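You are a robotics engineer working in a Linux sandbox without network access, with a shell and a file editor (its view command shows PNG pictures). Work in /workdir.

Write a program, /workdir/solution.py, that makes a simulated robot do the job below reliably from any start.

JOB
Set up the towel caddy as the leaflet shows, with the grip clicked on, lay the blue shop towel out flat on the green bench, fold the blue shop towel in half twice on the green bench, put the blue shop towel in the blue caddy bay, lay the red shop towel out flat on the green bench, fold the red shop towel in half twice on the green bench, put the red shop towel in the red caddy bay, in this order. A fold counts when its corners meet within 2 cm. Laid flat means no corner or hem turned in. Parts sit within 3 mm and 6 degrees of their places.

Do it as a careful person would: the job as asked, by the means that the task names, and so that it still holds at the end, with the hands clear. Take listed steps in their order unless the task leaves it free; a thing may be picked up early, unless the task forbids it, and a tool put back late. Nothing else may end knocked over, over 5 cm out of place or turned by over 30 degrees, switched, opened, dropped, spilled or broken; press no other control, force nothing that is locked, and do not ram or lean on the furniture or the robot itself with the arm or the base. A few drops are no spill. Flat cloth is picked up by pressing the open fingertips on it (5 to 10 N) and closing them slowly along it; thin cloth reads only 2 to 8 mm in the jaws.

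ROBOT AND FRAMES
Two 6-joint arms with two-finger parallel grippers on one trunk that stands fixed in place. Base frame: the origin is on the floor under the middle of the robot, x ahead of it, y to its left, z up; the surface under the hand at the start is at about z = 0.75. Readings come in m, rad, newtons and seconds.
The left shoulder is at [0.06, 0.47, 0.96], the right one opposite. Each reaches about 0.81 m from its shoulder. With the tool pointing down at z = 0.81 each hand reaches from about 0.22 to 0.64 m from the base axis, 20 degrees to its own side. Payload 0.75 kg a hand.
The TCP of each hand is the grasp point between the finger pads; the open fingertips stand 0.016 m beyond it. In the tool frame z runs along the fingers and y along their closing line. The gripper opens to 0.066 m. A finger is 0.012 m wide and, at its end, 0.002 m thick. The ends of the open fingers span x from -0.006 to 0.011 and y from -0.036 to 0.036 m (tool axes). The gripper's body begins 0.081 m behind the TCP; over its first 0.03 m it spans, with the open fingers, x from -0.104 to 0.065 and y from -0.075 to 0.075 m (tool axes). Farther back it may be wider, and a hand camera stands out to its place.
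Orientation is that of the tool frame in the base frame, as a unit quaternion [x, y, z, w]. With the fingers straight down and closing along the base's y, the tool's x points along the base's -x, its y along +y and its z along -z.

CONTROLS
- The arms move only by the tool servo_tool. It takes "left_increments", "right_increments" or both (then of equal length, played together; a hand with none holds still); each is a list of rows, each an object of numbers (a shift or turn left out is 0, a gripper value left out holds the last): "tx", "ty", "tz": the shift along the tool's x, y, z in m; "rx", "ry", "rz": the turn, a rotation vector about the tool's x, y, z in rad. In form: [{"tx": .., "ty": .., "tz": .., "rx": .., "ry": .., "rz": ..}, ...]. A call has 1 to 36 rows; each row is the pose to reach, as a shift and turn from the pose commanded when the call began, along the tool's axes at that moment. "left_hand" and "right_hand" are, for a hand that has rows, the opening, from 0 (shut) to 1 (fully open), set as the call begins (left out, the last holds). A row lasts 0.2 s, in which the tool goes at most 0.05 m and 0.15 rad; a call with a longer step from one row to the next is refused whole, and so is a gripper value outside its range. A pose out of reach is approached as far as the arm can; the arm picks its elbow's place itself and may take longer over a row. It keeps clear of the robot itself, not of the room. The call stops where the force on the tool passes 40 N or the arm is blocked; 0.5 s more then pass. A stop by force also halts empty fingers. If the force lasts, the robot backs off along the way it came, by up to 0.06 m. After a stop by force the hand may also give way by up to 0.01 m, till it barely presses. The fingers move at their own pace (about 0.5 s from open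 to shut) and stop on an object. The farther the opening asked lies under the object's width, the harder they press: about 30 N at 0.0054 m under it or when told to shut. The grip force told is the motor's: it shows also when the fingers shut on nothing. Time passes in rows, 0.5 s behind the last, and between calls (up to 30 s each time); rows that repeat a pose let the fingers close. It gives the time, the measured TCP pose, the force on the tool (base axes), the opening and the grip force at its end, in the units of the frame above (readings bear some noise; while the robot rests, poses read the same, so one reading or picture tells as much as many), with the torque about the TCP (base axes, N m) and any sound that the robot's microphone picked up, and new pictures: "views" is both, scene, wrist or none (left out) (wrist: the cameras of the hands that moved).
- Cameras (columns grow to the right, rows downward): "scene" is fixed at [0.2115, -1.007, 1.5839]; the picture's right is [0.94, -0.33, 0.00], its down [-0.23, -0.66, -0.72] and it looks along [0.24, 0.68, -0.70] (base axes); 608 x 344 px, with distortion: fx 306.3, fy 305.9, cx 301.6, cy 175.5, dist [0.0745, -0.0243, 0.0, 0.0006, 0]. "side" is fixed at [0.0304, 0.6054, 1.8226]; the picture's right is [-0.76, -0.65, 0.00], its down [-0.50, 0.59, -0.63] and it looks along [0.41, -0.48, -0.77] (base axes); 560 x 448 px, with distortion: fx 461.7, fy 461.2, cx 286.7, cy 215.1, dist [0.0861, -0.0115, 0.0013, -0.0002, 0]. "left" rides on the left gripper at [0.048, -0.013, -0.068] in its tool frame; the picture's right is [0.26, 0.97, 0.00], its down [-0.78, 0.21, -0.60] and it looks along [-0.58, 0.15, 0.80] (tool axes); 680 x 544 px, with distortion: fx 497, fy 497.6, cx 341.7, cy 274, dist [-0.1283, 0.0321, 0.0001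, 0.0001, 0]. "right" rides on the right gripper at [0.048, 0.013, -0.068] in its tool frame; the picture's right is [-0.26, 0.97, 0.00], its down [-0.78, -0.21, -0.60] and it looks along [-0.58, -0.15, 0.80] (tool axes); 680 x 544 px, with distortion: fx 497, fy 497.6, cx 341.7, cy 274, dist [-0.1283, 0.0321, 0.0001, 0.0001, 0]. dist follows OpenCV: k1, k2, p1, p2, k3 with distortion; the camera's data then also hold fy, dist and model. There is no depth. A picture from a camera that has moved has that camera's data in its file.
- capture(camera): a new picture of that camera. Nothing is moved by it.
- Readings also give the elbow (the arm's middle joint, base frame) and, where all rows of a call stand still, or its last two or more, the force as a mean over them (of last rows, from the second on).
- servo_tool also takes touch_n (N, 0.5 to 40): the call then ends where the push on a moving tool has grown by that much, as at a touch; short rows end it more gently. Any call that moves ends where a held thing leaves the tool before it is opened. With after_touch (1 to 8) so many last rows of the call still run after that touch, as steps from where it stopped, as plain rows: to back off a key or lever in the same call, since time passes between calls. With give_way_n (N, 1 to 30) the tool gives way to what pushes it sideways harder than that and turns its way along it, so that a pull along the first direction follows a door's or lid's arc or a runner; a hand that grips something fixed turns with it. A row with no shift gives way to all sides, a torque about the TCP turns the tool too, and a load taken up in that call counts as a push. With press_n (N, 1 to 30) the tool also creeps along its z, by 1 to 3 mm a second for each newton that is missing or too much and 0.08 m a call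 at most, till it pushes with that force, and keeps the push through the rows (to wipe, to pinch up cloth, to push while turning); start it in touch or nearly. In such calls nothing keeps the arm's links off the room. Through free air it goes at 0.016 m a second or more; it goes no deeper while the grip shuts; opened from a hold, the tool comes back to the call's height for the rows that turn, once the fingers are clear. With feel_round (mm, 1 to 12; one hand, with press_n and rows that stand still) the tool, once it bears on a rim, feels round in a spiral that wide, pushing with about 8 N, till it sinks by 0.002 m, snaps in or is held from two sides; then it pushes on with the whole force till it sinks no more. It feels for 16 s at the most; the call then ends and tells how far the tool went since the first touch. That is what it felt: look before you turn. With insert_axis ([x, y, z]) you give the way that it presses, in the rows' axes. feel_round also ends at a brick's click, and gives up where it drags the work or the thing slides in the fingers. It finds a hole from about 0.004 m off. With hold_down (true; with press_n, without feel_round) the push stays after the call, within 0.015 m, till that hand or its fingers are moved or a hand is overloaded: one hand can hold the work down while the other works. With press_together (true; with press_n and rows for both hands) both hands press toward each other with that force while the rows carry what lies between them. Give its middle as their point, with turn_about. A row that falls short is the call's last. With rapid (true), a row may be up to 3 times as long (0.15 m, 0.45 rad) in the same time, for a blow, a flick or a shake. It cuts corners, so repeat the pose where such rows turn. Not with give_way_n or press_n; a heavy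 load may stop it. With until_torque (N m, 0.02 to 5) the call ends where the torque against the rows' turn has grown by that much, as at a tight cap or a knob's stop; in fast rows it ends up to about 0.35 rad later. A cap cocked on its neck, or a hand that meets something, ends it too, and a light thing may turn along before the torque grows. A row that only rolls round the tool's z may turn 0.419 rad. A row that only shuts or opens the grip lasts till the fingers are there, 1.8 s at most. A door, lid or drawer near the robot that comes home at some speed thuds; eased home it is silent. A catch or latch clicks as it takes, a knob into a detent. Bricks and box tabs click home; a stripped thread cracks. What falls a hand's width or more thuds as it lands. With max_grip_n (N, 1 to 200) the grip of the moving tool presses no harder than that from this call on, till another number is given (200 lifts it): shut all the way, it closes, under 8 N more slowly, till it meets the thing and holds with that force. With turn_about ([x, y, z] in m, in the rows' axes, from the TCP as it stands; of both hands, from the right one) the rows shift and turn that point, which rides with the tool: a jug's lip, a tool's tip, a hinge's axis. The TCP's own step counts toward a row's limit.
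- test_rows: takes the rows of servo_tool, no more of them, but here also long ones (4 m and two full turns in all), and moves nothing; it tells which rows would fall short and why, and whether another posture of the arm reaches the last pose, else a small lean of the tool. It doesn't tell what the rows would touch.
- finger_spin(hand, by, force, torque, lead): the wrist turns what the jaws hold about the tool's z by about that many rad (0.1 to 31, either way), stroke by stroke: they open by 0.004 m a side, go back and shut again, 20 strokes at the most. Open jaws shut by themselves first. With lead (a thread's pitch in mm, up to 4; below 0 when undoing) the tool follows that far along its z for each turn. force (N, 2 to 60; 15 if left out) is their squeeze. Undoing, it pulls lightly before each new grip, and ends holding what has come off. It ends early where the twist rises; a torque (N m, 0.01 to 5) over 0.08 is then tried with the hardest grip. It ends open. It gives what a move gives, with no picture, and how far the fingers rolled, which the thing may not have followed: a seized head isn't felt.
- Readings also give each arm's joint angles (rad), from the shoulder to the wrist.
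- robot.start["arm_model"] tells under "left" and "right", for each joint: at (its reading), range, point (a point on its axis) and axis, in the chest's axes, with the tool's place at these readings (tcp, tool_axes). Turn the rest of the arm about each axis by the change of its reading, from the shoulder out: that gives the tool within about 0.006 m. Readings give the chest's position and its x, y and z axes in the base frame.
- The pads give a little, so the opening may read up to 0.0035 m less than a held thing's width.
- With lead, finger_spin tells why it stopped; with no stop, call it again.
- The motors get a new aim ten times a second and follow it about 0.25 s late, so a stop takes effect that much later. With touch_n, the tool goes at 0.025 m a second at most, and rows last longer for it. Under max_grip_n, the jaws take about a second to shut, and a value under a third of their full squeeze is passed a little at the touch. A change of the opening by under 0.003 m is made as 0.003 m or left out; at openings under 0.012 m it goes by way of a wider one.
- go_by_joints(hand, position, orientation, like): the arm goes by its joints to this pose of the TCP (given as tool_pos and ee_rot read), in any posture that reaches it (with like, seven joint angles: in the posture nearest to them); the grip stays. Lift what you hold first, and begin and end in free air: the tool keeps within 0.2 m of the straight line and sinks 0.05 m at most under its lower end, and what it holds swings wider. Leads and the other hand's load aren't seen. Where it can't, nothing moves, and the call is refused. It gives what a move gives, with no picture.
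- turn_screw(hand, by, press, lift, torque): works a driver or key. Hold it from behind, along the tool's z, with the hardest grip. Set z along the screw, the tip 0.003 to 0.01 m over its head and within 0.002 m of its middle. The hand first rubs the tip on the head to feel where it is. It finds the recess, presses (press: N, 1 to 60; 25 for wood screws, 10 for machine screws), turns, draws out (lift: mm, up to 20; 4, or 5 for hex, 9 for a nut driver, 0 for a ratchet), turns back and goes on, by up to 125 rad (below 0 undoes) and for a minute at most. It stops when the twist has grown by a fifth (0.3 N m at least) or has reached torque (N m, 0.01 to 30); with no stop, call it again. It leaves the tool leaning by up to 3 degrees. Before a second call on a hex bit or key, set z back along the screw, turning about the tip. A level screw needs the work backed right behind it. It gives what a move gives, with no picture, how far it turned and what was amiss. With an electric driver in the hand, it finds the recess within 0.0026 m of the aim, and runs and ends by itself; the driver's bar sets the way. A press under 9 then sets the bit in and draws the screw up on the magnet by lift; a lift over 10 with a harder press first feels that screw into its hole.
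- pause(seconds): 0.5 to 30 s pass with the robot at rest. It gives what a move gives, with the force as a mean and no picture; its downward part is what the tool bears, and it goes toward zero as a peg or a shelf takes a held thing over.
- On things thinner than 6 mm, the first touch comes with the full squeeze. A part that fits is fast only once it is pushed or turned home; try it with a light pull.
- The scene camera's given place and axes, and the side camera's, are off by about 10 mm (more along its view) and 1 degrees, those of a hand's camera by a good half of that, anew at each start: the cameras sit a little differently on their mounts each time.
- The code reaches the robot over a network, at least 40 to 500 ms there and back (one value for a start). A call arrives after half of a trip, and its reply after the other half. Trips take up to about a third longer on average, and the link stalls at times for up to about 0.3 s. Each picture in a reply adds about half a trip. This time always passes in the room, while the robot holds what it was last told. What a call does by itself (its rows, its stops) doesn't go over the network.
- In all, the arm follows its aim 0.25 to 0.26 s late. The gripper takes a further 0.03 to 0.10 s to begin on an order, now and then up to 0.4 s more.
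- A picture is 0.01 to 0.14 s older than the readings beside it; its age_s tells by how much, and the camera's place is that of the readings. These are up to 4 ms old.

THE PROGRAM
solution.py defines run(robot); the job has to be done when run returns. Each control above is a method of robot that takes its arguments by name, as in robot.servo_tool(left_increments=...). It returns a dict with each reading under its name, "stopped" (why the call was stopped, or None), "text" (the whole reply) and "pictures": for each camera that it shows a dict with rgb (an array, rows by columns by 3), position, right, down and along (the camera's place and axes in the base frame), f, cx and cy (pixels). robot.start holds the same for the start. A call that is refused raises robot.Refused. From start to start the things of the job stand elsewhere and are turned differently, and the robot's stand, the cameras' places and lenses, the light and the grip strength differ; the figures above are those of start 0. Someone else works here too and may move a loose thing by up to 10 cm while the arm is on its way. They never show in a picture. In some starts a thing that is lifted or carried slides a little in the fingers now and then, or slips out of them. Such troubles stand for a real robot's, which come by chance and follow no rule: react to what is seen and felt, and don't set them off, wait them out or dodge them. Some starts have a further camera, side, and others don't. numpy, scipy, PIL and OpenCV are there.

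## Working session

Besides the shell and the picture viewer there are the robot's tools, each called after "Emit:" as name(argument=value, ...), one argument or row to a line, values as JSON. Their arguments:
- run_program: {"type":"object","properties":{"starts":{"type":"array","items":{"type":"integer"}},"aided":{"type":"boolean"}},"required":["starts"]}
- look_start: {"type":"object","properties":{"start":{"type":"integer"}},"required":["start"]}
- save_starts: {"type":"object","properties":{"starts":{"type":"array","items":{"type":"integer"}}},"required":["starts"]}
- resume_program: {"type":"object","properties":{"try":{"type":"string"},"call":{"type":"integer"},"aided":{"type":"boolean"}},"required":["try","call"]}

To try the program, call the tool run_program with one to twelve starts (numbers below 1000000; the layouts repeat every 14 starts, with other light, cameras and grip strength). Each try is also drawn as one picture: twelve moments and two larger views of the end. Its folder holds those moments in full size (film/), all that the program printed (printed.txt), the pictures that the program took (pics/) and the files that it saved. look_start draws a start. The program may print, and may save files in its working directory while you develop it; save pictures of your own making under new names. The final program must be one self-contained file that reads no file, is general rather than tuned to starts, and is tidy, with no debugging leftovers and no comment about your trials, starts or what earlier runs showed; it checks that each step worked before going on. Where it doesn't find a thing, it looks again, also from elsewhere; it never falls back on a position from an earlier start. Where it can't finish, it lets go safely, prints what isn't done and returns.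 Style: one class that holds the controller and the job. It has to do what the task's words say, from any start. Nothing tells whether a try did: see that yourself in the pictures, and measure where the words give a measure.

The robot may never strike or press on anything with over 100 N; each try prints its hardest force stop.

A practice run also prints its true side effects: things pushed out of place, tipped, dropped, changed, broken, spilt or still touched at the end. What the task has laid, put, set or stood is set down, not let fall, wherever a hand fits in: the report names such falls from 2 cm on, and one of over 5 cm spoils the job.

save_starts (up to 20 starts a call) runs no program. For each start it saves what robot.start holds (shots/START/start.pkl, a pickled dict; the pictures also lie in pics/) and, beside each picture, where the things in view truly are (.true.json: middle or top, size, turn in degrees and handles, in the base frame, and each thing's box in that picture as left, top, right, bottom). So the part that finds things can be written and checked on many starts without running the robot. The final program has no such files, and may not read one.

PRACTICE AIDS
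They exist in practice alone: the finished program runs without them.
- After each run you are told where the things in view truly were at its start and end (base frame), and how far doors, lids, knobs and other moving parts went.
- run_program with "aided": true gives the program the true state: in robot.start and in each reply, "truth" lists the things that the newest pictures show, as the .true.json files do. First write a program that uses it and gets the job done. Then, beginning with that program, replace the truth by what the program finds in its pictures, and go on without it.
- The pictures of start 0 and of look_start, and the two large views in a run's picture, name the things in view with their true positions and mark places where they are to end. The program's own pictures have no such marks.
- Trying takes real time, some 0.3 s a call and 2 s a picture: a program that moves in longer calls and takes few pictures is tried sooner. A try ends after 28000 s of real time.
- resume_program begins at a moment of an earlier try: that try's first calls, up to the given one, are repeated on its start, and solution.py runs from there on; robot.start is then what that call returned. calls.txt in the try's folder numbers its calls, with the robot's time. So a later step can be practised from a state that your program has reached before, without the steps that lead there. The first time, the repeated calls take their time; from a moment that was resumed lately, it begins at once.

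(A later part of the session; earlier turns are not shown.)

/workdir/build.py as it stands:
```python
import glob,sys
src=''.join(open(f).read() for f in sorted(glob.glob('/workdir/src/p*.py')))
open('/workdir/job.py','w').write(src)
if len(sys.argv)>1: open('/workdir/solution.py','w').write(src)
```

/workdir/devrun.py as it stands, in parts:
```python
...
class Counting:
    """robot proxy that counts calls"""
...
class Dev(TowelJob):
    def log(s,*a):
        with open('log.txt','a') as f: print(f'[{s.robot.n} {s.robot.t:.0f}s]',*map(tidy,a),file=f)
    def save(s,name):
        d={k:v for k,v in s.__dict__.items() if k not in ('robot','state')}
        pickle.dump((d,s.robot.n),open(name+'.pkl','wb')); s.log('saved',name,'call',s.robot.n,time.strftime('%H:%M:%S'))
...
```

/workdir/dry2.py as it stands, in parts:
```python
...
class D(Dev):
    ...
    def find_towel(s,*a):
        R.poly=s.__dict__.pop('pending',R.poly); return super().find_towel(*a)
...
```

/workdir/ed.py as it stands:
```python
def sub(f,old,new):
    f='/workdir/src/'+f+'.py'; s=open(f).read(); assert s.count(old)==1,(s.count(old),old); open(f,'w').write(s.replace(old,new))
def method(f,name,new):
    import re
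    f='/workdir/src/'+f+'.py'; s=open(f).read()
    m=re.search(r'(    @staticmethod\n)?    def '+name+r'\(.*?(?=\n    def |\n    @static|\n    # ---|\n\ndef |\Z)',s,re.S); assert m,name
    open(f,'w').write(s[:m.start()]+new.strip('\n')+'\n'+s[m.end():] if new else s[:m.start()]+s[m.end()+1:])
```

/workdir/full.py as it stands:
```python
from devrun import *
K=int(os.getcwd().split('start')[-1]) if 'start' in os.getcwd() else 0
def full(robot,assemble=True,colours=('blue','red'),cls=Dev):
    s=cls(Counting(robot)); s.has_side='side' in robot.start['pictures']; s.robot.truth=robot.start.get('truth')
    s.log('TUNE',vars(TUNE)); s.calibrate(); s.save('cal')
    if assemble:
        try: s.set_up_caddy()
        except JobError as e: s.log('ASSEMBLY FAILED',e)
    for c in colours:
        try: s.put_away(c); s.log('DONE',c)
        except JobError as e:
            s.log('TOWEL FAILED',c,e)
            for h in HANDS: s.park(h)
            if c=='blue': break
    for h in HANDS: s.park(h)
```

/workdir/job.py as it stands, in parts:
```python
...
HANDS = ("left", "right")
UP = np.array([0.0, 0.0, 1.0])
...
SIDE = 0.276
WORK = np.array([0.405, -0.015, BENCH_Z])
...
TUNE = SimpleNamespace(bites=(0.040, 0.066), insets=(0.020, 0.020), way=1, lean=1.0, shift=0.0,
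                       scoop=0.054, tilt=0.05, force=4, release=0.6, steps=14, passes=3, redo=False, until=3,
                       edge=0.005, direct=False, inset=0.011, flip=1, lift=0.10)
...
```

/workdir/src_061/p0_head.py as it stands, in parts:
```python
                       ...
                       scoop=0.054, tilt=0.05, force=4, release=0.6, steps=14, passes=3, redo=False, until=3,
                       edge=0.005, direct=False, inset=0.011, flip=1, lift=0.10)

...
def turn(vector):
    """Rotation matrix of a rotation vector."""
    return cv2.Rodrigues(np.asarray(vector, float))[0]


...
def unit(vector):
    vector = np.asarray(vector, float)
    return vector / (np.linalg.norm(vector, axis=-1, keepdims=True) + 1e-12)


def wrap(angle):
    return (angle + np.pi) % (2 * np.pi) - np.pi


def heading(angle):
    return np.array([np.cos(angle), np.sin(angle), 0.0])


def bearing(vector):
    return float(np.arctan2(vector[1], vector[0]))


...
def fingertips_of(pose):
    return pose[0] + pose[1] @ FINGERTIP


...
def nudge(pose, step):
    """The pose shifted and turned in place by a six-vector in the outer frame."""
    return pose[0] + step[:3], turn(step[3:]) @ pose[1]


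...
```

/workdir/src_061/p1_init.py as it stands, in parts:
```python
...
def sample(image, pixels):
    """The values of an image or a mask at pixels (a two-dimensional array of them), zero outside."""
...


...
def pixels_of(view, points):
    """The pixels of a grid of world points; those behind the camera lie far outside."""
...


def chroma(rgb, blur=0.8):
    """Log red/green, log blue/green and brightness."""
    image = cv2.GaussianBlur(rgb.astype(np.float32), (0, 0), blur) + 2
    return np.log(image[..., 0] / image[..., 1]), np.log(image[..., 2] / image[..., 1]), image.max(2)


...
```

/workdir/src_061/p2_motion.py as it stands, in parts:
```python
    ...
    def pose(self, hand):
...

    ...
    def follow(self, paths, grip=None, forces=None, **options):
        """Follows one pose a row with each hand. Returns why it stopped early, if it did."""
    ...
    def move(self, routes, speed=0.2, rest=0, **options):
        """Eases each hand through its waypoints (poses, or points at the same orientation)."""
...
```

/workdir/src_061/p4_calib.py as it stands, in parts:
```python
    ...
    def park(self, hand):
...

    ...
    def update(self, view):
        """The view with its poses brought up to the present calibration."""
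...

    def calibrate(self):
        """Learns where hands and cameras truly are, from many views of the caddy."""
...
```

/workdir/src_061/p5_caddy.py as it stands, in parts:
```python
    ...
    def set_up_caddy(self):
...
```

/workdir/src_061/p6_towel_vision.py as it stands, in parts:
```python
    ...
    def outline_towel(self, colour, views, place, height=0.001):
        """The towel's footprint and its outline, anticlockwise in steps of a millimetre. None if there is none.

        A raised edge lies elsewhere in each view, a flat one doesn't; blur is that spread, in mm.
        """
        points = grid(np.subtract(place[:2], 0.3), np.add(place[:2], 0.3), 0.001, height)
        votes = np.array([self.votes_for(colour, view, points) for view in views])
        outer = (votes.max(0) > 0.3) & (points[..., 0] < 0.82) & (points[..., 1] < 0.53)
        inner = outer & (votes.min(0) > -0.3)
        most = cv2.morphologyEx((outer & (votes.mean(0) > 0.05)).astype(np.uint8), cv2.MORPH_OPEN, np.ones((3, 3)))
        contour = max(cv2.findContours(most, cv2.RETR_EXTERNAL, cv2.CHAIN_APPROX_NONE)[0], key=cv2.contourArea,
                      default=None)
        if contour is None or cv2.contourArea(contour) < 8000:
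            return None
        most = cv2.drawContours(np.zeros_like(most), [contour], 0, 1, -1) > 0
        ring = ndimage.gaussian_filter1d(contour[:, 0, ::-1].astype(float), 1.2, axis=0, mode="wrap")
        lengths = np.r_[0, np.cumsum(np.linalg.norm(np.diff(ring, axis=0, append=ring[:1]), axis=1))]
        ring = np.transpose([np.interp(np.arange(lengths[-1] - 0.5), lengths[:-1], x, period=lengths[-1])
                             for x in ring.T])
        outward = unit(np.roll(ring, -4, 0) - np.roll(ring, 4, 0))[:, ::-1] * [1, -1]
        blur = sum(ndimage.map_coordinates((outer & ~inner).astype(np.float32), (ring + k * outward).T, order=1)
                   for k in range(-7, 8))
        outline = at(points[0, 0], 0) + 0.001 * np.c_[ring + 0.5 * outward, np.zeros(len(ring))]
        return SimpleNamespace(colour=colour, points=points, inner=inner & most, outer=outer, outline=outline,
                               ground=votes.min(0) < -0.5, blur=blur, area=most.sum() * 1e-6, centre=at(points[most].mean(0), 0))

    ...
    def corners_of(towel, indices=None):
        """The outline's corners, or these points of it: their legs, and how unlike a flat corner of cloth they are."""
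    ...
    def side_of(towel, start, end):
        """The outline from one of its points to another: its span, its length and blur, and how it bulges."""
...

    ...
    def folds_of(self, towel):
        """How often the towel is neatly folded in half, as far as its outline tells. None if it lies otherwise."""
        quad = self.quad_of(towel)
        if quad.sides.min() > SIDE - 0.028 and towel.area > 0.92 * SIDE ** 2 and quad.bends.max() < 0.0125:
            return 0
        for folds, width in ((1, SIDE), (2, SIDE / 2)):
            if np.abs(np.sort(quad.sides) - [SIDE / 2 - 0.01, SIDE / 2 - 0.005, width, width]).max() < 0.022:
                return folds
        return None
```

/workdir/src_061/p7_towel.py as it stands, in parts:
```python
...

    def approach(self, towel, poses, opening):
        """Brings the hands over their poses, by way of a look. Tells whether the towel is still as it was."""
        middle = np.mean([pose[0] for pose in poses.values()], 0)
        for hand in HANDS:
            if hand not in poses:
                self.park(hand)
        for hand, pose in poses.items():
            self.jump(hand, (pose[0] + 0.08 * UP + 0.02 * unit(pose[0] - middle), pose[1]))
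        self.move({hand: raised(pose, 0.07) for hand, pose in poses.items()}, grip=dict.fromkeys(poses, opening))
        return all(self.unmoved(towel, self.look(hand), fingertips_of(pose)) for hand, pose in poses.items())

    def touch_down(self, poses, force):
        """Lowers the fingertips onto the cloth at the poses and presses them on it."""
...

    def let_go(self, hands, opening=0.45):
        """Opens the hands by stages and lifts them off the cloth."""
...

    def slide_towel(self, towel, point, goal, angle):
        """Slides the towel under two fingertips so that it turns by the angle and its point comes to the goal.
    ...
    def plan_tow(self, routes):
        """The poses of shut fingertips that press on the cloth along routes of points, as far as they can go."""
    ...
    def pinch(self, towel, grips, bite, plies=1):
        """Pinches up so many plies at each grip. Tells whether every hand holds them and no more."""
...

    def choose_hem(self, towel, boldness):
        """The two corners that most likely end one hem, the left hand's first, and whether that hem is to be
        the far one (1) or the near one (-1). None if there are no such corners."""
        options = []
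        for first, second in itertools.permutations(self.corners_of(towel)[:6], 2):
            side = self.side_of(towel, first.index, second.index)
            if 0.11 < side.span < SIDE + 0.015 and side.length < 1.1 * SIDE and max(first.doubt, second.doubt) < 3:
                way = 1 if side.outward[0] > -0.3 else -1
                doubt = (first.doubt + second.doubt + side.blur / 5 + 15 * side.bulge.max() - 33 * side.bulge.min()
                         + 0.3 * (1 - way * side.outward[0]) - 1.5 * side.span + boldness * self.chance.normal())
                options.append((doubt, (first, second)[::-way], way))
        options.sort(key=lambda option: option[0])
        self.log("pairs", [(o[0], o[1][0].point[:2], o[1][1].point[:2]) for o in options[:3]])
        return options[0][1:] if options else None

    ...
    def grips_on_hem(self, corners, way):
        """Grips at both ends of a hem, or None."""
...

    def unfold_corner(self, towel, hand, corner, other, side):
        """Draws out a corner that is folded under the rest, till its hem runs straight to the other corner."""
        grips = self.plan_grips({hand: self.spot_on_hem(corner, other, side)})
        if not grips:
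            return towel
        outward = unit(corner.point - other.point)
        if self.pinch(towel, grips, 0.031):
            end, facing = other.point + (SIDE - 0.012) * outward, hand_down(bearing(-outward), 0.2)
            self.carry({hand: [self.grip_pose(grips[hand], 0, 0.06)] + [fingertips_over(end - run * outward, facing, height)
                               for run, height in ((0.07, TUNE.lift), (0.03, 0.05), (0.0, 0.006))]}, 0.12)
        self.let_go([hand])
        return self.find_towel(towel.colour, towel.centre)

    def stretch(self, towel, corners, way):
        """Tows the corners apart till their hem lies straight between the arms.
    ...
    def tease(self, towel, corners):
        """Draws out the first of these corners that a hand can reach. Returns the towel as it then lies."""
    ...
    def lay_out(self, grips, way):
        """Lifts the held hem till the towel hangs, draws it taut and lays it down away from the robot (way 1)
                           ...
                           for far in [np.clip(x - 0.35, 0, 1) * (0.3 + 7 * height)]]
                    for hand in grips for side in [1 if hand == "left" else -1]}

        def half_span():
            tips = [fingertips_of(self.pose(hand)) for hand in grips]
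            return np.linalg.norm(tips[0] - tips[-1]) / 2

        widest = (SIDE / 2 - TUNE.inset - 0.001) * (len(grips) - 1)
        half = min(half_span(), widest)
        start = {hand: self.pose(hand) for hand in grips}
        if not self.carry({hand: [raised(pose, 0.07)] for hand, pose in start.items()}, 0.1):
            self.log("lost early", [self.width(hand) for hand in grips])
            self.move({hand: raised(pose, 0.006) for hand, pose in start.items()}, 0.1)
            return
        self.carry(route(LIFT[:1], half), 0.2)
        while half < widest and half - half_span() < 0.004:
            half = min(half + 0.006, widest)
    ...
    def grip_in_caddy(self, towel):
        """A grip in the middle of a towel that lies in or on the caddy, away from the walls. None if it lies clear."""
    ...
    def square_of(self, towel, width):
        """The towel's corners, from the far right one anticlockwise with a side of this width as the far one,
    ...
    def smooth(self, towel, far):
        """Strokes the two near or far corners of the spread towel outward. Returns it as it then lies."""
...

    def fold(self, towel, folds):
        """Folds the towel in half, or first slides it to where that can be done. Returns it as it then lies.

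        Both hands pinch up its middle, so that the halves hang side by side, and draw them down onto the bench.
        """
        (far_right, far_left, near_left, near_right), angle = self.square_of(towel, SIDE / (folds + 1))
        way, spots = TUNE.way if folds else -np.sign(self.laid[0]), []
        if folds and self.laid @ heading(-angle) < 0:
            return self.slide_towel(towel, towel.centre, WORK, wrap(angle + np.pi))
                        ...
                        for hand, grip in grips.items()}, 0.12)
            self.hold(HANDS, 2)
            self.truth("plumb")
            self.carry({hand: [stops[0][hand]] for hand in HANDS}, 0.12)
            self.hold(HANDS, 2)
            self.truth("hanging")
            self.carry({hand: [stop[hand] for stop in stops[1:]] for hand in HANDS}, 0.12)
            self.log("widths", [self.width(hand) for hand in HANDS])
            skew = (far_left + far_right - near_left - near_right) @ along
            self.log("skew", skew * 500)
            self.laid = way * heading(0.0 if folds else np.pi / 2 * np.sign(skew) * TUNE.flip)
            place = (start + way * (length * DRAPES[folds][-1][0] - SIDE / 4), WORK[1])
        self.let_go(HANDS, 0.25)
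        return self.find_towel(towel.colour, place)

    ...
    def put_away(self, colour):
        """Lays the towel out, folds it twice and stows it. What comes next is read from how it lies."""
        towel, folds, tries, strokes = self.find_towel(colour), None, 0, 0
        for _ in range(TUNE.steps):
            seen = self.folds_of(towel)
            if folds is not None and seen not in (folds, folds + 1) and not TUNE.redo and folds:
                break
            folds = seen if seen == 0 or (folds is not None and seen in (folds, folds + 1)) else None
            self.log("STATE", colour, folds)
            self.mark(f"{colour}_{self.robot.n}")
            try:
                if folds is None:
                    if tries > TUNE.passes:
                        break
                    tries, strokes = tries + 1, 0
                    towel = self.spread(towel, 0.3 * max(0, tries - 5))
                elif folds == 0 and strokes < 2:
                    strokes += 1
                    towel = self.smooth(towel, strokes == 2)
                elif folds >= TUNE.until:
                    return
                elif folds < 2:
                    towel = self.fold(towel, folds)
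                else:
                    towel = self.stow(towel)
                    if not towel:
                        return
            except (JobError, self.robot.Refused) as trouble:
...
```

```bash
cd /workdir && python3 - <<'E'
from ed import *
P6,P7,P0='p6_towel_vision','p7_towel','p0_head'
sub(P6,'''        most = cv2.morphologyEx((outer & (votes.mean(0) > 0.05)).astype(np.uint8), cv2.MORPH_OPEN, np.ones((3, 3)))
        contour = max(cv2.findContours(most, cv2.RETR_EXTERNAL, cv2.CHAIN_APPROX_NONE)[0], key=cv2.contourArea,
                      default=None)
        if contour is None or cv2.contourArea(contour) < 8000:
            return None
''','''        most = cv2.morphologyEx((outer & (votes.mean(0) > 0.05)).astype(np.uint8), cv2.MORPH_OPEN, np.ones((3, 3)))
        contour = largest_contour(most)
        if cv2.contourArea(contour) < 8000:
            return None
        hidden = ndimage.binary_dilation(~np.any([sample(view.masks["seen"], pixels_of(view, points)) > 0.5
                                                  for view in views], 0), iterations=2)
        hidden &= cv2.fillConvexPoly(np.zeros_like(most), cv2.convexHull(contour), 1) > 0
        contour, inner, outer = largest_contour(most | hidden), inner | hidden, outer | hidden
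''')
sub(P0,'''def chroma(''','''def largest_contour(mask):
    contours = cv2.findContours(mask, cv2.RETR_EXTERNAL, cv2.CHAIN_APPROX_NONE)[0]
    return max(contours, key=cv2.contourArea, default=np.zeros((1, 1, 2), np.int32))


def chroma(''')
sub(P6,'quad.sides.min() > SIDE - 0.028 and towel.area > 0.92 * SIDE ** 2','quad.sides.min() > SIDE - 0.03 and towel.area > 0.895 * SIDE ** 2')
method(P7,'unfold_corner','')
method(P7,'choose_hem','''
    def choose_hem(self, towel, boldness=0.0, favoured=0):
        """The two corners that most likely end one hem, the left hand's first, and whether that hem is to be
        the far one (1) or the near one (-1), of which one may be favoured. None if there are no such corners."""
        options = []
        for first, second in itertools.permutations(self.corners_of(towel)[:7], 2):
            side = self.side_of(towel, first.index, second.index)
            if 0.11 < side.span < SIDE + 0.015 and side.length < 1.1 * SIDE and max(first.doubt, second.doubt) < 3.3:
                way = 1 if side.outward[0] > -0.3 else -1
                doubt = (first.doubt + second.doubt + side.blur / 5 + 15 * side.bulge.max() - 33 * side.bulge.min()
                         - (0.3 * way + 2 * favoured) * side.outward[0] - 1.5 * side.span + boldness * self.chance.normal())
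                options.append((doubt, (first, second)[::-way], way))
        options.sort(key=lambda option: option[0])
        self.log("pairs", [(o[0], o[1][0].point[:2], o[1][1].point[:2]) for o in options[:3]])
        return options[0][1:] if options else None
''')
method(P7,'spread','''
    def offer_hem(self, towel, boldness):
        """Moves the towel till both hands can take one of its hems.

        Returns it as it then lies, the grips (None if it came to none) and the way in which to lay it.
        """
        def turn_for(left, right):
            return wrap(-np.pi / 2 - bearing(right.point - left.point))

        way = 0
        if np.linalg.norm(towel.centre - WORK) > 0.15:
            corners, way = self.choose_hem(towel) or (None, 0)
            towel = self.tease(towel, self.corners_of(towel)[:1])
            towel = self.slide_towel(towel, towel.centre, WORK - [0.015, 0, 0], way and np.clip(turn_for(*corners), -1.15, 1.15))
        for _ in range(3):
            corners, way = self.choose_hem(towel, boldness, way) or (None, 0)
            if not corners:
                break
            grips = self.grips_on_hem(corners, way)
            if grips:
                return towel, grips, way
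            if towel.area > 0.04:
                towel, corners = self.stretch(towel, corners, way)
                return towel, corners and self.grips_on_hem(corners, way), way
            middle = (corners[0].point + corners[1].point) / 2
            towel = self.slide_towel(towel, middle, WORK + [0.045 * way - 0.03, 0, 0], turn_for(*corners))
        return self.tease(towel, self.chance.permutation(self.corners_of(towel)[:3])), None, 0

    def spread(self, towel, boldness):
        """Takes the towel by a hem and lays it out, or does what makes that possible. Returns it as it then lies.

        boldness is how far chance may overrule the choice of the hem.
        """
        grips, way, plies = self.grip_in_caddy(towel), 1, 8
        if not grips:
            (towel, grips, way), plies = self.offer_hem(towel, boldness), 1
        if not grips:
            return towel
        place = towel.centre
        if self.pinch(towel, grips, 0.032, plies):
            self.lay_out(grips, way)
            place = WORK
        self.let_go(list(grips))
        return self.find_towel(towel.colour, place)
''')
sub(P7,'''        def half_span():
            tips = [fingertips_of(self.pose(hand)) for hand in grips]
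            return np.linalg.norm(tips[0] - tips[-1]) / 2

''','')
import re
f='src/p7_towel.py'; s=open(f).read(); s=s.replace(' half_span()',' self.half_span(grips)').replace('(half_span()','(self.half_span(grips)'); open(f,'w').write(s)
sub(P7,'''    def approach(self''','''    def half_span(self, hands):
        """Half the distance between the fingertips of these hands."""
        tips = [fingertips_of(self.pose(hand)) for hand in hands]
        return np.linalg.norm(tips[0] - tips[-1]) / 2

    def approach(self''')
sub(P7,'''    def fold(self, towel, folds):''','''    def skew_of(self, towel):
        """How far the spread towel's far hem lies to the left of its near one."""
        squared = towel.points[towel.inner] @ turn(self.square_of(towel, SIDE)[1] * UP).T
        return 12 * np.cov(squared[:, :2].T)[0, 1] / SIDE

    def shear(self, towel, change):
        """Draws the ends of a diagonal apart till the skew has changed by so much. Returns the towel as it then lies."""
        far_right, far_left, near_left, near_right = self.square_of(towel, SIDE)[0]
        ends = (far_left, near_right) if change > 0 else (near_left, far_right)
        ways = dict(zip(HANDS, np.outer([1, -1], unit(ends[0] - ends[1]))))
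        paths = self.plan_tow({hand: end - np.outer([0.034, 0.022], ways[hand]) for hand, end in zip(HANDS, ends)})
        if not paths:
            return self.slide_towel(towel, towel.centre, WORK, 0.0)
        poses = {hand: path[0] for hand, path in paths.items()}
        if self.approach(towel, poses, 0.0):
            self.touch_down(poses, 5)
            start = self.half_span(HANDS)
            for pull in np.arange(0.003, 0.018, 0.0015):
                self.follow({hand: [nudge(pose, np.r_[pull * ways[hand], 0, 0, 0])] for hand, pose in poses.items()},
                            forces=dict.fromkeys(HANDS, -5 * UP))
                if self.half_span(HANDS) - start > abs(change) / 8 ** 0.5 + TUNE.slack:
                    break
            self.log("sheared", change * 1000, pull * 1000, (self.half_span(HANDS) - start) * 1000)
            self.move({hand: self.pose(hand)[0] + 0.08 * UP for hand in HANDS}, speed=0.15)
        return self.find_towel(towel.colour, towel.centre)

    def neaten(self, towel):
        """Smooths the spread towel's corners and pulls it square. Returns it as it then lies.

        Cloth springs back part of the way, so the squaring is overdone a little.
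        """
        wished = -TUNE.over * np.sign(self.skew_of(towel))
        self.log("skew", self.skew_of(towel) * 1000)
        for far in (False, True):
            towel = self.smooth(towel, far)
        for _ in range(2):
            change = wished - self.skew_of(towel)
            self.log("skew", self.skew_of(towel) * 1000)
            if self.folds_of(towel) == 0 and abs(change) > 0.003:
                towel = self.shear(towel, change)
        self.log("skew", self.skew_of(towel) * 1000)
        return towel

    def fold(self, towel, folds):''')
sub(P7,'''            skew = (far_left + far_right - near_left - near_right) @ along
            self.log("skew", skew * 500)
            self.laid = way * heading(0.0 if folds else np.pi / 2 * np.sign(skew) * TUNE.flip)
''','''            self.laid = way * heading(0.0 if folds else -np.pi / 2 * TUNE.flip)
''')
sub(P7,'towel, folds, tries, strokes = self.find_towel(colour), None, 0, 0','towel, folds, tries, neat = self.find_towel(colour), None, 0, False')
sub(P7,'tries, strokes = tries + 1, 0','tries, neat = tries + 1, False')
sub(P7,'''                elif folds == 0 and strokes < 2:
                    strokes += 1
                    towel = self.smooth(towel, strokes == 2)
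''','''                elif folds == 0 and not neat:
                    towel, neat = self.neaten(towel), True
''')
sub(P0,'edge=0.005, direct=False, inset=0.011, flip=1, lift=0.10)','edge=0.005, inset=0.011, flip=1, over=0.003, slack=0.0005)')
E
python3 build.py; cat an8.py; python3 an8.py 061 | cut -c1-250; python3 an8.py 053 | cut -c1-250; sed -n 1,60p dry2.py
```

```text
# follow the corners through the stow: protrusion toward the open end (e) and sideways (n), relative to BO
import sys,glob,re,numpy as np
f=lambda a:str(np.round(a).astype(int).tolist()).replace(' ','')
def arr(l,tag): return np.array(eval('[['+l.split(tag)[1].split('[[',1)[1].lstrip('[').split(']]')[0]+']]'),float)
for d in sorted(glob.glob(f'runs/{sys.argv[1]}*')):
    L=open(d+'/log.txt').read().split('\n')
    for i,l in enumerate(L):
        if 'TRUE scooped' in l:
            j=[k for k in range(i) if 'TRUE hanging' in L[k]][-1]
            A=arr([x for x in L[:j] if 'SEEN' in x][-1],'TRUE'); S=[arr(x,'TRUE') for x in L[j:i] if 'SEEN' in x]; H=arr(L[j],'hanging')
            way=np.sign(S[0][:,0].mean()-.395e3)*-1
            o=np.argsort(-way*A[:,0]); BO,LI=sorted(o[:2],key=lambda k:-A[k,2]); TO,UI=sorted(o[2:],key=lambda k:-A[k,2]); K=[LI,UI,TO]
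            def rel(C,e): e=np.array(e,float); n=np.cross([0,0,1],e); return f((C[K]-C[BO])@e)+f((C[K]-C[BO])@n)+'z'+f(C[[BO]+K,2])+' %d'%max(np.linalg.norm(a-b) for a in C for b in C)
            out=[d[14:],'fold',rel(S[0],[-way,0,0]),'staged',rel(S[-1],[0,1,0]),'scoop',rel(arr(l,'scooped'),[0,1,0])]
            for tag in ('on rim','in bay'):
                x=[x for x in L[i:i+8] if 'TRUE '+tag in x]
                if x: out+=[tag,rel(arr(x[0],tag),[0,1,0])]
            x=[x for x in L[i:i+14] if 'SEEN' in x and 'TRUE [[' in x]
            if x and arr(x[0],'TRUE')[:,1].mean()<-200: out+=['end',rel(arr(x[0],'TRUE'),[0,1,0])]
            print(*out)
77 fold [-10,5,13][-1,1,7]z[8,1,4,1] 24 staged [10,-5,-14][0,-1,-5]z[8,1,4,1] 24 scoop [13,0,-9][-4,-5,-10]z[8,1,3,1] 22 on rim [11,3,-6][-2,-6,-10]z[7,1,2,1] 18 in bay [13,8,5][-3,-8,-11]z[17,16,16,12] 13
78 fold [-7,1,5][1,2,4]z[8,6,5,1] 13 staged [7,-1,-5][-3,-3,-4]z[8,6,5,1] 13 scoop [7,-1,-5][-4,-4,-6]z[8,5,5,1] 12 on rim [8,4,0][-4,-6,-8]z[7,3,3,1] 10 in bay [10,9,14][-6,-7,-5]z[17,17,16,12] 15
79 fold [-12,8,10][-7,2,6]z[14,1,6,1] 25 staged [14,-7,-10][4,0,-4]z[14,1,6,1] 25 scoop [13,-9,-12][4,-1,-5]z[13,1,6,1] 26 on rim [12,-9,-9][3,-2,-6]z[10,2,6,1] 22 in bay [16,-4,13][1,-3,-7]z[22,16,15,12] 20
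80 fold [-6,-6,0][10,7,6]z[17,16,7,2] 16 staged [4,5,0][-11,-8,-7]z[17,16,7,2] 16 scoop [4,5,-1][-12,-9,-8]z[19,15,7,3] 17 on rim [0,0,-6][-23,-20,-19]z[10,13,4,1] 23 in bay [-1,1,1][-25,-24,-27]z[29,26,18,12] 31
81 fold [-32,-10,-17][-12,-11,-16]z[11,5,1,1] 34 staged [32,10,17][13,12,17]z[12,5,1,1] 35 scoop [31,10,16][7,8,12]z[11,5,1,1] 32 on rim [29,7,14][5,5,10]z[7,3,1,1] 29 in bay [31,17,17][4,5,9]z[20,15,7,9] 31
83 fold [1,5,8][2,3,7]z[10,7,6,1] 13 staged [-1,-5,-8][-2,-3,-6]z[10,7,6,2] 12 scoop [-2,-9,-12][-15,-17,-21]z[7,6,6,1] 24 on rim [-1,-9,-12][-19,-22,-25]z[4,3,5,1] 27 in bay [-4,-15,-13][-24,-29,-32]z[15,15,16,10] 34
84 fold [-10,11,9][-5,9,3]z[6,1,5,6] 25 staged [9,-10,-8][4,-11,-4]z[7,1,5,5] 24 scoop [13,-7,-5][3,-13,-6]z[7,1,4,5] 25 on rim [14,-11,-7][3,-8,-4]z[3,1,6,5] 27 in bay [14,8,5][1,-2,-1]z[16,13,12,13] 14
85 fold [-23,7,-8][-8,9,8]z[7,5,1,1] 34 staged [20,-8,7][8,-10,-7]z[7,5,1,1] 33 scoop [20,-8,8][8,-13,-9]z[8,5,1,1] 35 on rim [20,-2,13][8,-8,-6]z[9,5,2,1] 27 in bay [22,20,20][5,-2,-4]z[17,18,7,8] 22
86 fold [-13,4,6][-2,7,9]z[17,5,9,1] 22 staged [13,-5,-7][1,-7,-8]z[17,5,9,1] 22 scoop [12,-4,-7][2,-8,-9]z[17,5,8,1] 22 on rim [10,-7,-11][3,-5,-5]z[13,1,8,1] 22 in bay [15,-1,0][1,-8,-8]z[26,14,16,8] 19
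87 fold [-7,5,6][1,1,3]z[9,2,4,4] 13 staged [6,-5,-6][-1,-2,-5]z[9,2,4,3] 12 scoop [8,-4,-6][-3,-4,-7]z[7,1,3,2] 14 on rim [9,0,-2][-5,-7,-8]z[6,1,4,4] 11 in bay [14,9,10][-3,-6,-6]z[16,15,14,13] 14
88 fold [-5,-7,0][3,-2,2]z[9,5,5,1] 9 staged [6,7,0][-3,3,-1]z[9,5,5,1] 9 scoop [9,10,3][-5,0,-4]z[8,5,5,1] 10 on rim [6,8,1][-5,-1,-5]z[7,3,2,1] 9 in bay [12,13,12][-1,2,0]z[15,15,14,9] 13
28 fold [7,2,17][-1,-2,-5]z[9,4,2,2] 19 staged [-7,-2,-17][1,2,4]z[9,4,2,2] 18 scoop [-4,0,-15][2,3,6]z[10,4,2,2] 18 on rim [-6,5,-11][1,3,6]z[6,4,1,2] 16 in bay [-2,10,4][1,4,4]z[17,12,11,8] 12 end [-2,10,5][0,2,3]z[17,11,11,8] 12
30 fold [3,-15,2][1,-6,-9]z[9,5,2,3] 19 staged [-2,16,0][-1,5,9]z[10,5,3,3] 19 scoop [-1,17,1][2,5,11]z[13,4,2,3] 20 on rim [-4,18,3][0,-2,5]z[8,5,2,3] 22 in bay [1,30,16][-1,-6,-1]z[16,12,16,11] 30 end [1,31,18][-1,-8,-3]z[16,11,16,9] 32
31 fold [-16,-12,-7][-6,-13,-10]z[4,2,2,1] 17 staged [16,13,7][4,11,9]z[4,2,2,1] 17 scoop [17,15,9][3,11,9]z[2,1,1,1] 18 on rim [15,12,7][2,10,7]z[5,1,1,1] 16 in bay [15,14,14][1,6,6]z[11,10,9,7] 15 end [17,15,15][2,7,7]z[10,10,9,7] 17
32 fold [2,-15,5][-2,8,-1]z[13,4,3,3] 21 staged [-2,16,-4][1,-9,0]z[13,4,3,3] 21 scoop [-1,17,-4][2,-8,0]z[14,5,3,3] 22 on rim [-5,13,-8][-1,-10,-4]z[9,3,1,2] 21 in bay [-1,16,3][3,-4,-4]z[19,10,11,7] 18 end [1,18,4][2,-4,-4]z[18,9,11,7] 19
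34 fold [-5,-17,-12][-2,2,7]z[12,7,6,6] 18 staged [4,16,12][3,0,-6]z[12,7,6,6] 17 scoop [4,17,14][1,-1,-7]z[12,7,6,5] 18 on rim [4,19,21][-5,-6,-11]z[8,5,5,4] 24 in bay [5,22,24][-9,-13,-19]z[17,14,19,23] 31 end [5,18,19][-6,-9,-15]z[17,14,19,22] 24
35 fold [0,-13,7][2,-11,-15]z[8,5,1,2] 20 staged [-1,14,-5][-1,9,17]z[8,5,1,2] 20 scoop [-1,13,-8][1,13,18]z[8,5,1,4] 21 on rim [-3,17,-3][0,12,19]z[5,5,1,3] 23 in bay [-2,20,8][2,15,17]z[14,11,7,7] 25 end [-1,21,9][0,13,15]z[13,11,7,7] 25
36 fold [-11,0,6][-1,1,-18]z[15,10,5,6] 24 staged [10,0,-7][1,0,19]z[14,8,5,5] 24 scoop [13,4,-4][-6,-7,11]z[15,9,5,5] 24 on rim [7,0,-7][-7,-7,10]z[12,4,4,8] 22 in bay [11,13,1][-10,-9,7]z[21,17,10,11] 20 end [11,12,0][-5,-4,11]z[21,17,10,11] 20
40 fold [4,10,16][-3,-10,-9]z[7,2,2,1] 19 staged [-2,-9,-15][3,10,9]z[7,2,2,1] 18 scoop [-2,-8,-13][4,10,9]z[7,3,2,1] 16 on rim [-2,-8,-14][1,6,5]z[1,1,1,1] 14 in bay [1,-2,-4][1,6,4]z[15,10,9,7] 9 end [0,-2,-4][1,6,4]z[15,10,9,7] 9
40 fold [2,-5,14][-1,13,4]z[4,1,1,1] 21 staged [-2,5,-13][0,-14,-4]z[3,1,1,1] 20 scoop [-3,6,-16][1,-12,-4]z[7,1,1,1] 23 on rim [-4,6,-12][0,-11,-12]z[1,1,1,1] 18 in bay [-5,0,4][4,-4,-12]z[16,7,8,7] 18 end [-3,3,6][2,-5,-14]z[11,7,8,7] 18
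"""kinematic dry run of the cloth code with a drawn towel"""
import sys,os,pickle,json,shutil; sys.path.insert(0,'/workdir')
src=open('/workdir/dry.py').read().split("shutil.rmtree")[0]; ARGS=sys.argv[1:]; sys.argv=sys.argv[:1]; exec(src)
from devrun import *
for a in ARGS: exec(a)
class Dry2(Dry):
    def capture(s,camera):
        o=super().capture(camera); p=o['pictures'][camera]; o['truth']=None
        v=SimpleNamespace(lens=np.array([[p['f'],0,p['cx']],[0,p['fy'],p['cy']],[0,0,1]]),dist=np.array(p['dist']))
        im=np.zeros((544,680,3),np.uint8); im[:]=(105,120,93)
        P=np.concatenate([np.linspace(a,b,20) for a,b in zip(s.poly,np.roll(s.poly,-1,0))])
        cv2.fillPoly(im,[np.clip(project(v,TowelJob.read_camera(p),P)*16,-50000,50000).astype(np.int32)],(55,90,128),cv2.LINE_AA,4); p['rgb']=im; return o
def sq(x0,x1,y0,y1): return np.array([[x1,y0,.751],[x1,y1,.751],[x0,y1,.751],[x0,y0,.751]])
class D(Dev):
    def truth(s,tag):
        if tag=='hanging':
            w=np.ptp(R.poly[:,1])/2; s.pending=sq(.37,.50,-.015-w,-.015+w) if w<.1 else sq(.27,.40,-.015-w,-.015+w)
        if tag=='in bay': R.poly=(sq(-.17,-.03,-.07,.07)-[0,0,.75])@s.caddy[1].T+s.caddy[0]
    def slide_towel(s,T,p,g,a):
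        s.pending=(R.poly-p)@turn(a*UP).T+g; return super().slide_towel(T,p,g,a)
    def find_towel(s,*a):
        R.poly=s.__dict__.pop('pending',R.poly); return super().find_towel(*a)
    def lay_out(s,h,w):
        super().lay_out(h,w); R.poly=sq(.29,.56,-.152,.122) if len(h)==2 else np.array([[.54,0,.751],[.3,.08,.751],[.2,-.02,.751],[.3,-.08,.751]])
    def mark(s,x): pass
    def survey(s,P): return [s.view_caddy(*p) or print('NO VIEW',p) for p in P]
    def track_caddy(s,v): return True
shutil.rmtree('/tmp/dry',ignore_errors=True); os.makedirs('/tmp/dry'); os.chdir('/tmp/dry')
for poly in ([[.38,.222],[.33,.25],[.31,.33],[.265,.32],[.27,.19],[.245,.17],[.245,.111],[.3,.111],[.35,.16]],):
    R=Dry2(); R.poly=np.c_[poly,np.full(len(poly),.751)]; s=D(Counting(R))
    for a in s.arms.values(): a.gains=np.ones(3,np.float32)
    try:
        s.caddy=(at((.417,-.388),0),turn([0,0,.07])); s.put_away('blue')
    except Exception: s.log(traceback.format_exc())
print(''.join(l[:200].rstrip()+'\n' for l in open('log.txt') if 'MISS' not in l and 'unmoved' not in l and '~^' not in l))Traceback (most recent call last):
  File "<stdin>", line 17, in <module>
  File "/workdir/ed.py", line 2, in sub
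    f='/workdir/src/'+f+'.py'; s=open(f).read(); assert s.count(old)==1,(s.count(old),old); open(f,'w').write(s.replace(old,new))
                                                        ^^^^^^^^^^^^^^^
AssertionError: (0, 'def chroma(')
```

```bash
cd /workdir && python3 - <<'E'
from ed import *
P6,P7,P0='p6_towel_vision','p7_towel','p0_head'
sub('p1_init','''def chroma(''','''def largest_contour(mask):
    contours = cv2.findContours(mask, cv2.RETR_EXTERNAL, cv2.CHAIN_APPROX_NONE)[0]
    return max(contours, key=cv2.contourArea, default=np.zeros((1, 1, 2), np.int32))


def chroma(''')
sub(P6,'quad.sides.min() > SIDE - 0.028 and towel.area > 0.92 * SIDE ** 2','quad.sides.min() > SIDE - 0.03 and towel.area > 0.895 * SIDE ** 2')
method(P7,'unfold_corner','')
method(P7,'choose_hem','''
    def choose_hem(self, towel, boldness=0.0, favoured=0):
        """The two corners that most likely end one hem, the left hand's first, and whether that hem is to be
        the far one (1) or the near one (-1), of which one may be favoured. None if there are no such corners."""
        options = []
        for first, second in itertools.permutations(self.corners_of(towel)[:7], 2):
            side = self.side_of(towel, first.index, second.index)
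            if 0.11 < side.span < SIDE + 0.015 and side.length < 1.1 * SIDE and max(first.doubt, second.doubt) < 3.3:
                way = 1 if side.outward[0] > -0.3 else -1
                doubt = (first.doubt + second.doubt + side.blur / 5 + 15 * side.bulge.max() - 33 * side.bulge.min()
                         - (0.3 * way + 2 * favoured) * side.outward[0] - 1.5 * side.span + boldness * self.chance.normal())
                options.append((doubt, (first, second)[::-way], way))
        options.sort(key=lambda option: option[0])
        self.log("pairs", [(o[0], o[1][0].point[:2], o[1][1].point[:2]) for o in options[:3]])
        return options[0][1:] if options else None
''')
method(P7,'spread','''
    def offer_hem(self, towel, boldness):
        """Moves the towel till both hands can take one of its hems.

        Returns it as it then lies, the grips (None if it came to none) and the way in which to lay it.
        """
        def turn_for(left, right):
            return wrap(-np.pi / 2 - bearing(right.point - left.point))

        way = 0
        if np.linalg.norm(towel.centre - WORK) > 0.15:
            corners, way = self.choose_hem(towel) or (None, 0)
            towel = self.tease(towel, self.corners_of(towel)[:1])
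            towel = self.slide_towel(towel, towel.centre, WORK - [0.015, 0, 0], way and np.clip(turn_for(*corners), -1.15, 1.15))
        for _ in range(3):
            corners, way = self.choose_hem(towel, boldness, way) or (None, 0)
            if not corners:
                break
            grips = self.grips_on_hem(corners, way)
            if grips:
                return towel, grips, way
            if towel.area > 0.04:
                towel, corners = self.stretch(towel, corners, way)
                return towel, corners and self.grips_on_hem(corners, way), way
            middle = (corners[0].point + corners[1].point) / 2
            towel = self.slide_towel(towel, middle, WORK + [0.045 * way - 0.03, 0, 0], turn_for(*corners))
        return self.tease(towel, self.chance.permutation(self.corners_of(towel)[:3])), None, 0

    def spread(self, towel, boldness):
        """Takes the towel by a hem and lays it out, or does what makes that possible. Returns it as it then lies.

        boldness is how far chance may overrule the choice of the hem.
        """
        grips, way, plies = self.grip_in_caddy(towel), 1, 8
        if not grips:
            (towel, grips, way), plies = self.offer_hem(towel, boldness), 1
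        if not grips:
            return towel
        place = towel.centre
        if self.pinch(towel, grips, 0.032, plies):
            self.lay_out(grips, way)
            place = WORK
        self.let_go(list(grips))
        return self.find_towel(towel.colour, place)
''')
sub(P7,'''        def half_span():
            tips = [fingertips_of(self.pose(hand)) for hand in grips]
            return np.linalg.norm(tips[0] - tips[-1]) / 2

''','')
import re
f='src/p7_towel.py'; s=open(f).read(); s=s.replace(' half_span()',' self.half_span(grips)').replace('(half_span()','(self.half_span(grips)'); open(f,'w').write(s)
sub(P7,'''    def approach(self''','''    def half_span(self, hands):
        """Half the distance between the fingertips of these hands."""
        tips = [fingertips_of(self.pose(hand)) for hand in hands]
        return np.linalg.norm(tips[0] - tips[-1]) / 2

    def approach(self''')
sub(P7,'''    def fold(self, towel, folds):''','''    def skew_of(self, towel):
        """How far the spread towel's far hem lies to the left of its near one."""
        squared = towel.points[towel.inner] @ turn(self.square_of(towel, SIDE)[1] * UP).T
        return 12 * np.cov(squared[:, :2].T)[0, 1] / SIDE

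    def shear(self, towel, change):
        """Draws the ends of a diagonal apart till the skew has changed by so much. Returns the towel as it then lies."""
        far_right, far_left, near_left, near_right = self.square_of(towel, SIDE)[0]
        ends = (far_left, near_right) if change > 0 else (near_left, far_right)
        ways = dict(zip(HANDS, np.outer([1, -1], unit(ends[0] - ends[1]))))
        paths = self.plan_tow({hand: end - np.outer([0.034, 0.022], ways[hand]) for hand, end in zip(HANDS, ends)})
        if not paths:
            return self.slide_towel(towel, towel.centre, WORK, 0.0)
        poses = {hand: path[0] for hand, path in paths.items()}
        if self.approach(towel, poses, 0.0):
            self.touch_down(poses, 5)
            start = self.half_span(HANDS)
            for pull in np.arange(0.003, 0.018, 0.0015):
                self.follow({hand: [nudge(pose, np.r_[pull * ways[hand], 0, 0, 0])] for hand, pose in poses.items()},
                            forces=dict.fromkeys(HANDS, -5 * UP))
                if self.half_span(HANDS) - start > abs(change) / 8 ** 0.5 + TUNE.slack:
                    break
            self.log("sheared", change * 1000, pull * 1000, (self.half_span(HANDS) - start) * 1000)
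            self.move({hand: self.pose(hand)[0] + 0.08 * UP for hand in HANDS}, speed=0.15)
        return self.find_towel(towel.colour, towel.centre)

    def neaten(self, towel):
        """Smooths the spread towel's corners and pulls it square. Returns it as it then lies.

        Cloth springs back part of the way, so the squaring is overdone a little.
        """
        wished = -TUNE.over * np.sign(self.skew_of(towel))
        self.log("skew", self.skew_of(towel) * 1000)
        for far in (False, True):
            towel = self.smooth(towel, far)
        for _ in range(2):
            change = wished - self.skew_of(towel)
            self.log("skew", self.skew_of(towel) * 1000)
            if self.folds_of(towel) == 0 and abs(change) > 0.003:
                towel = self.shear(towel, change)
        self.log("skew", self.skew_of(towel) * 1000)
        return towel

    def fold(self, towel, folds):''')
sub(P7,'''            skew = (far_left + far_right - near_left - near_right) @ along
            self.log("skew", skew * 500)
            self.laid = way * heading(0.0 if folds else np.pi / 2 * np.sign(skew) * TUNE.flip)
''','''            self.laid = way * heading(0.0 if folds else -np.pi / 2 * TUNE.flip)
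''')
sub(P7,'towel, folds, tries, strokes = self.find_towel(colour), None, 0, 0','towel, folds, tries, neat = self.find_towel(colour), None, 0, False')
sub(P7,'tries, strokes = tries + 1, 0','tries, neat = tries + 1, False')
sub(P7,'''                elif folds == 0 and strokes < 2:
                    strokes += 1
                    towel = self.smooth(towel, strokes == 2)
''','''                elif folds == 0 and not neat:
                    towel, neat = self.neaten(towel), True
''')
sub(P0,'edge=0.005, direct=False, inset=0.011, flip=1, lift=0.10)','edge=0.005, inset=0.011, flip=1, over=0.003, slack=0.0005)')
E
python3 build.py; time python3 dry2.py | cut -c1-170 | tail -50
```

```text
[21 23s] slide left 13 16.1 0.0 0.0
[31 39s] SEEN blue area 0.224 sides [44, 210, 56, 217] blur [0.0, 0.0, 0.0, 0.0] doubt [0.0, 0.1, 0.1, 0.4, 1.5] TRUE [[[320, 310, 1], [263, 245, 1], [245, 111, 1], [380,
[31 39s] pairs [[-2.0, [0.364, 0.104], [0.363, -0.124]], [-1.5, [0.325, 0.0835], [0.363, -0.124]], [-0.000649, [0.364, 0.104], [0.346, -0.0664]]]
[39 49s] pinched [[[-6.1, 5.3, -12.8], 0.002, 0.2], [[-6.5, -5.2, -12.4], 0.002, 0.2]]
[42 54s] taut 114.0 115.3
[43 55s] taut 120.0 120.7
[44 56s] taut 126.0 127.3
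[45 57s] taut 126.0 123.6
[46 59s] hanging 126.0 [0.002, 0.002]
[59 79s] SEEN blue area 0.978 sides [268, 273, 269, 273] blur [0.0, 0.0, 0.0, 0.0] doubt [0.0, 0.0, 0.0, 0.0, 4.2] TRUE [[[320, 310, 1], [263, 245, 1], [245, 111, 1], [38
[59 79s] STATE blue 0
[59 79s] skew -0.0378
[59 79s] smooth [0.35, 0.2]
[72 94s] swept [[[2.6, -3.7, 12.4], 0.064], [[2.3, 4.0, 11.8], 0.064]]
[81 105s] SEEN blue area 0.978 sides [269, 273, 269, 273] blur [0.0, 0.0, 0.0, 0.0] doubt [0.0, 0.0, 0.1, 0.1, 4.5] TRUE [[[320, 310, 1], [263, 245, 1], [245, 111, 1], [3
[81 105s] smooth [0.35, 0.35]
[94 120s] swept [[[1.3, 0.859, -0.79], 0.064], [[1.4, -0.779, -0.868], 0.064]]
[103 132s] SEEN blue area 0.978 sides [269, 273, 269, 273] blur [0.0, 0.0, 0.0, 0.0] doubt [0.0, 0.0, 0.0, 0.1, 4.5] TRUE [[[320, 310, 1], [263, 245, 1], [245, 111, 1], [
[103 132s] skew -0.0604
[111 142s] sheared 3.1 3.0 2.1
[122 155s] SEEN blue area 0.978 sides [269, 273, 269, 273] blur [0.0, 0.1, 0.0, 0.0] doubt [0.0, 0.0, 0.0, 0.1, 4.5] TRUE [[[320, 310, 1], [263, 245, 1], [245, 111, 1], [
[122 155s] skew -0.0193
[130 165s] sheared 3.0 3.0 2.1
[141 179s] SEEN blue area 0.978 sides [269, 273, 269, 273] blur [0.0, 0.1, 0.0, 0.0] doubt [0.0, 0.0, 0.0, 0.1, 4.5] TRUE [[[320, 310, 1], [263, 245, 1], [245, 111, 1], [
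[141 179s] skew -0.0193
[141 179s] STATE blue 0
[141 179s] spans 135.6 135.4 30.8 [422.5, 102.5, 750.0]
[141 179s] spans 135.7 135.3 31.0 [422.5, -132.5, 750.0]
[149 189s] pinched [[[-7.2, 5.2, -14.3], 0.002, 0.35], [[-7.3, -4.7, -13.5], 0.002, 0.35]]
[154 199s] widths [0.002, 0.002]
[173 224s] SEEN blue area 0.473 sides [129, 273, 129, 273] blur [0.0, 0.0, 0.0, 0.0] doubt [0.0, 0.0, 0.0, 0.0, 3.7] TRUE [[[320, 310, 1], [263, 245, 1], [245, 111, 1], [
[173 224s] STATE blue 1
[180 233s] slide right 13 90.2 0.012 0.0142
[189 247s] SEEN blue area 0.471 sides [272, 130, 272, 129] blur [0.0, 0.1, 0.0, 0.1] doubt [0.0, 0.0, 0.1, 0.1, 3.4] TRUE [[[320, 310, 1], [263, 245, 1], [245, 111, 1], [
[189 247s] STATE blue 1
[189 247s] spans 136.7 138.1 30.3 [404.4, 29.9, 750.0]
[189 247s] spans 137.6 137.4 30.1 [405.4, -60.1, 750.0]
[197 256s] pinched [[[-3.2, 2.2, -12.3], 0.002, 0.55], [[-2.7, -2.0, -11.7], 0.002, 0.6]]
[202 267s] widths [0.002, 0.002]
[213 282s] SEEN blue area 0.225 sides [129, 129, 129, 129] blur [0.1, 0.0, 0.0, 0.0] doubt [0.0, 0.0, 0.0, 0.0, 4.5] TRUE [[[320, 310, 1], [263, 245, 1], [245, 111, 1], [
[213 282s] STATE blue 2
[216 286s] stage -1.5 [133.5, 155.5, 0.0] True
[222 293s] slide right 13 -85.7 0.012 0.015
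[230 304s] SEEN blue area 0.226 sides [130, 129, 130, 129] blur [0.0, 0.0, 0.0, 0.0] doubt [0.0, 0.0, 0.1, 0.1] TRUE [[[320, 310, 1], [263, 245, 1], [245, 111, 1], [380, 
[230 304s] STATE blue 2
[232 306s] stage -0.00826 [-0.0029, 0.0496, 0.0] True
[243 319s] swept [[[5.1, 6.8, 12.0], 0.002]]
[245 325s] width 0.002
[252 334s] SEEN blue area 0.244 sides [135, 134, 134, 134] blur [0.5, 2.1, 0.3, 2.0] doubt [0.6, 0.6, 0.6, 0.6] TRUE [[[320, 310, 1], [263, 245, 1], [245, 111, 1], [380, 

real	0m11.004s
user	0m17.370s
sys	0m0.690s
```

```bash
cd /workdir && cat > solution.py <<'E'
import sys; sys.path.insert(0,'/workdir')
from full import *
@guarded
def run(robot):
    i=K%12
    s=Dev(Counting(robot)); s.has_side='side' in robot.start['pictures']; s.robot.truth=robot.start.get('truth')
    vars(TUNE).update(passes=2,steps=12,over=(.003,.007)[i%2])
    s.log('TUNE',vars(TUNE)); s.calibrate(); s.save('cal')
    try: s.set_up_caddy()
    except JobError as e: s.log('ASSEMBLY FAILED',e)
    for c in ('blue','red'):
        try: s.put_away(c); s.log('DONE',c)
        except JobError as e:
            s.log('TOWEL FAILED',c,e)
            if c=='blue':
                b=s.find_towel('blue'); s.slide_towel(b,b.centre,at((.62,-.15),0),0.0)
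    for h in HANDS: s.park(h)
E
```

```text
(no output)
```

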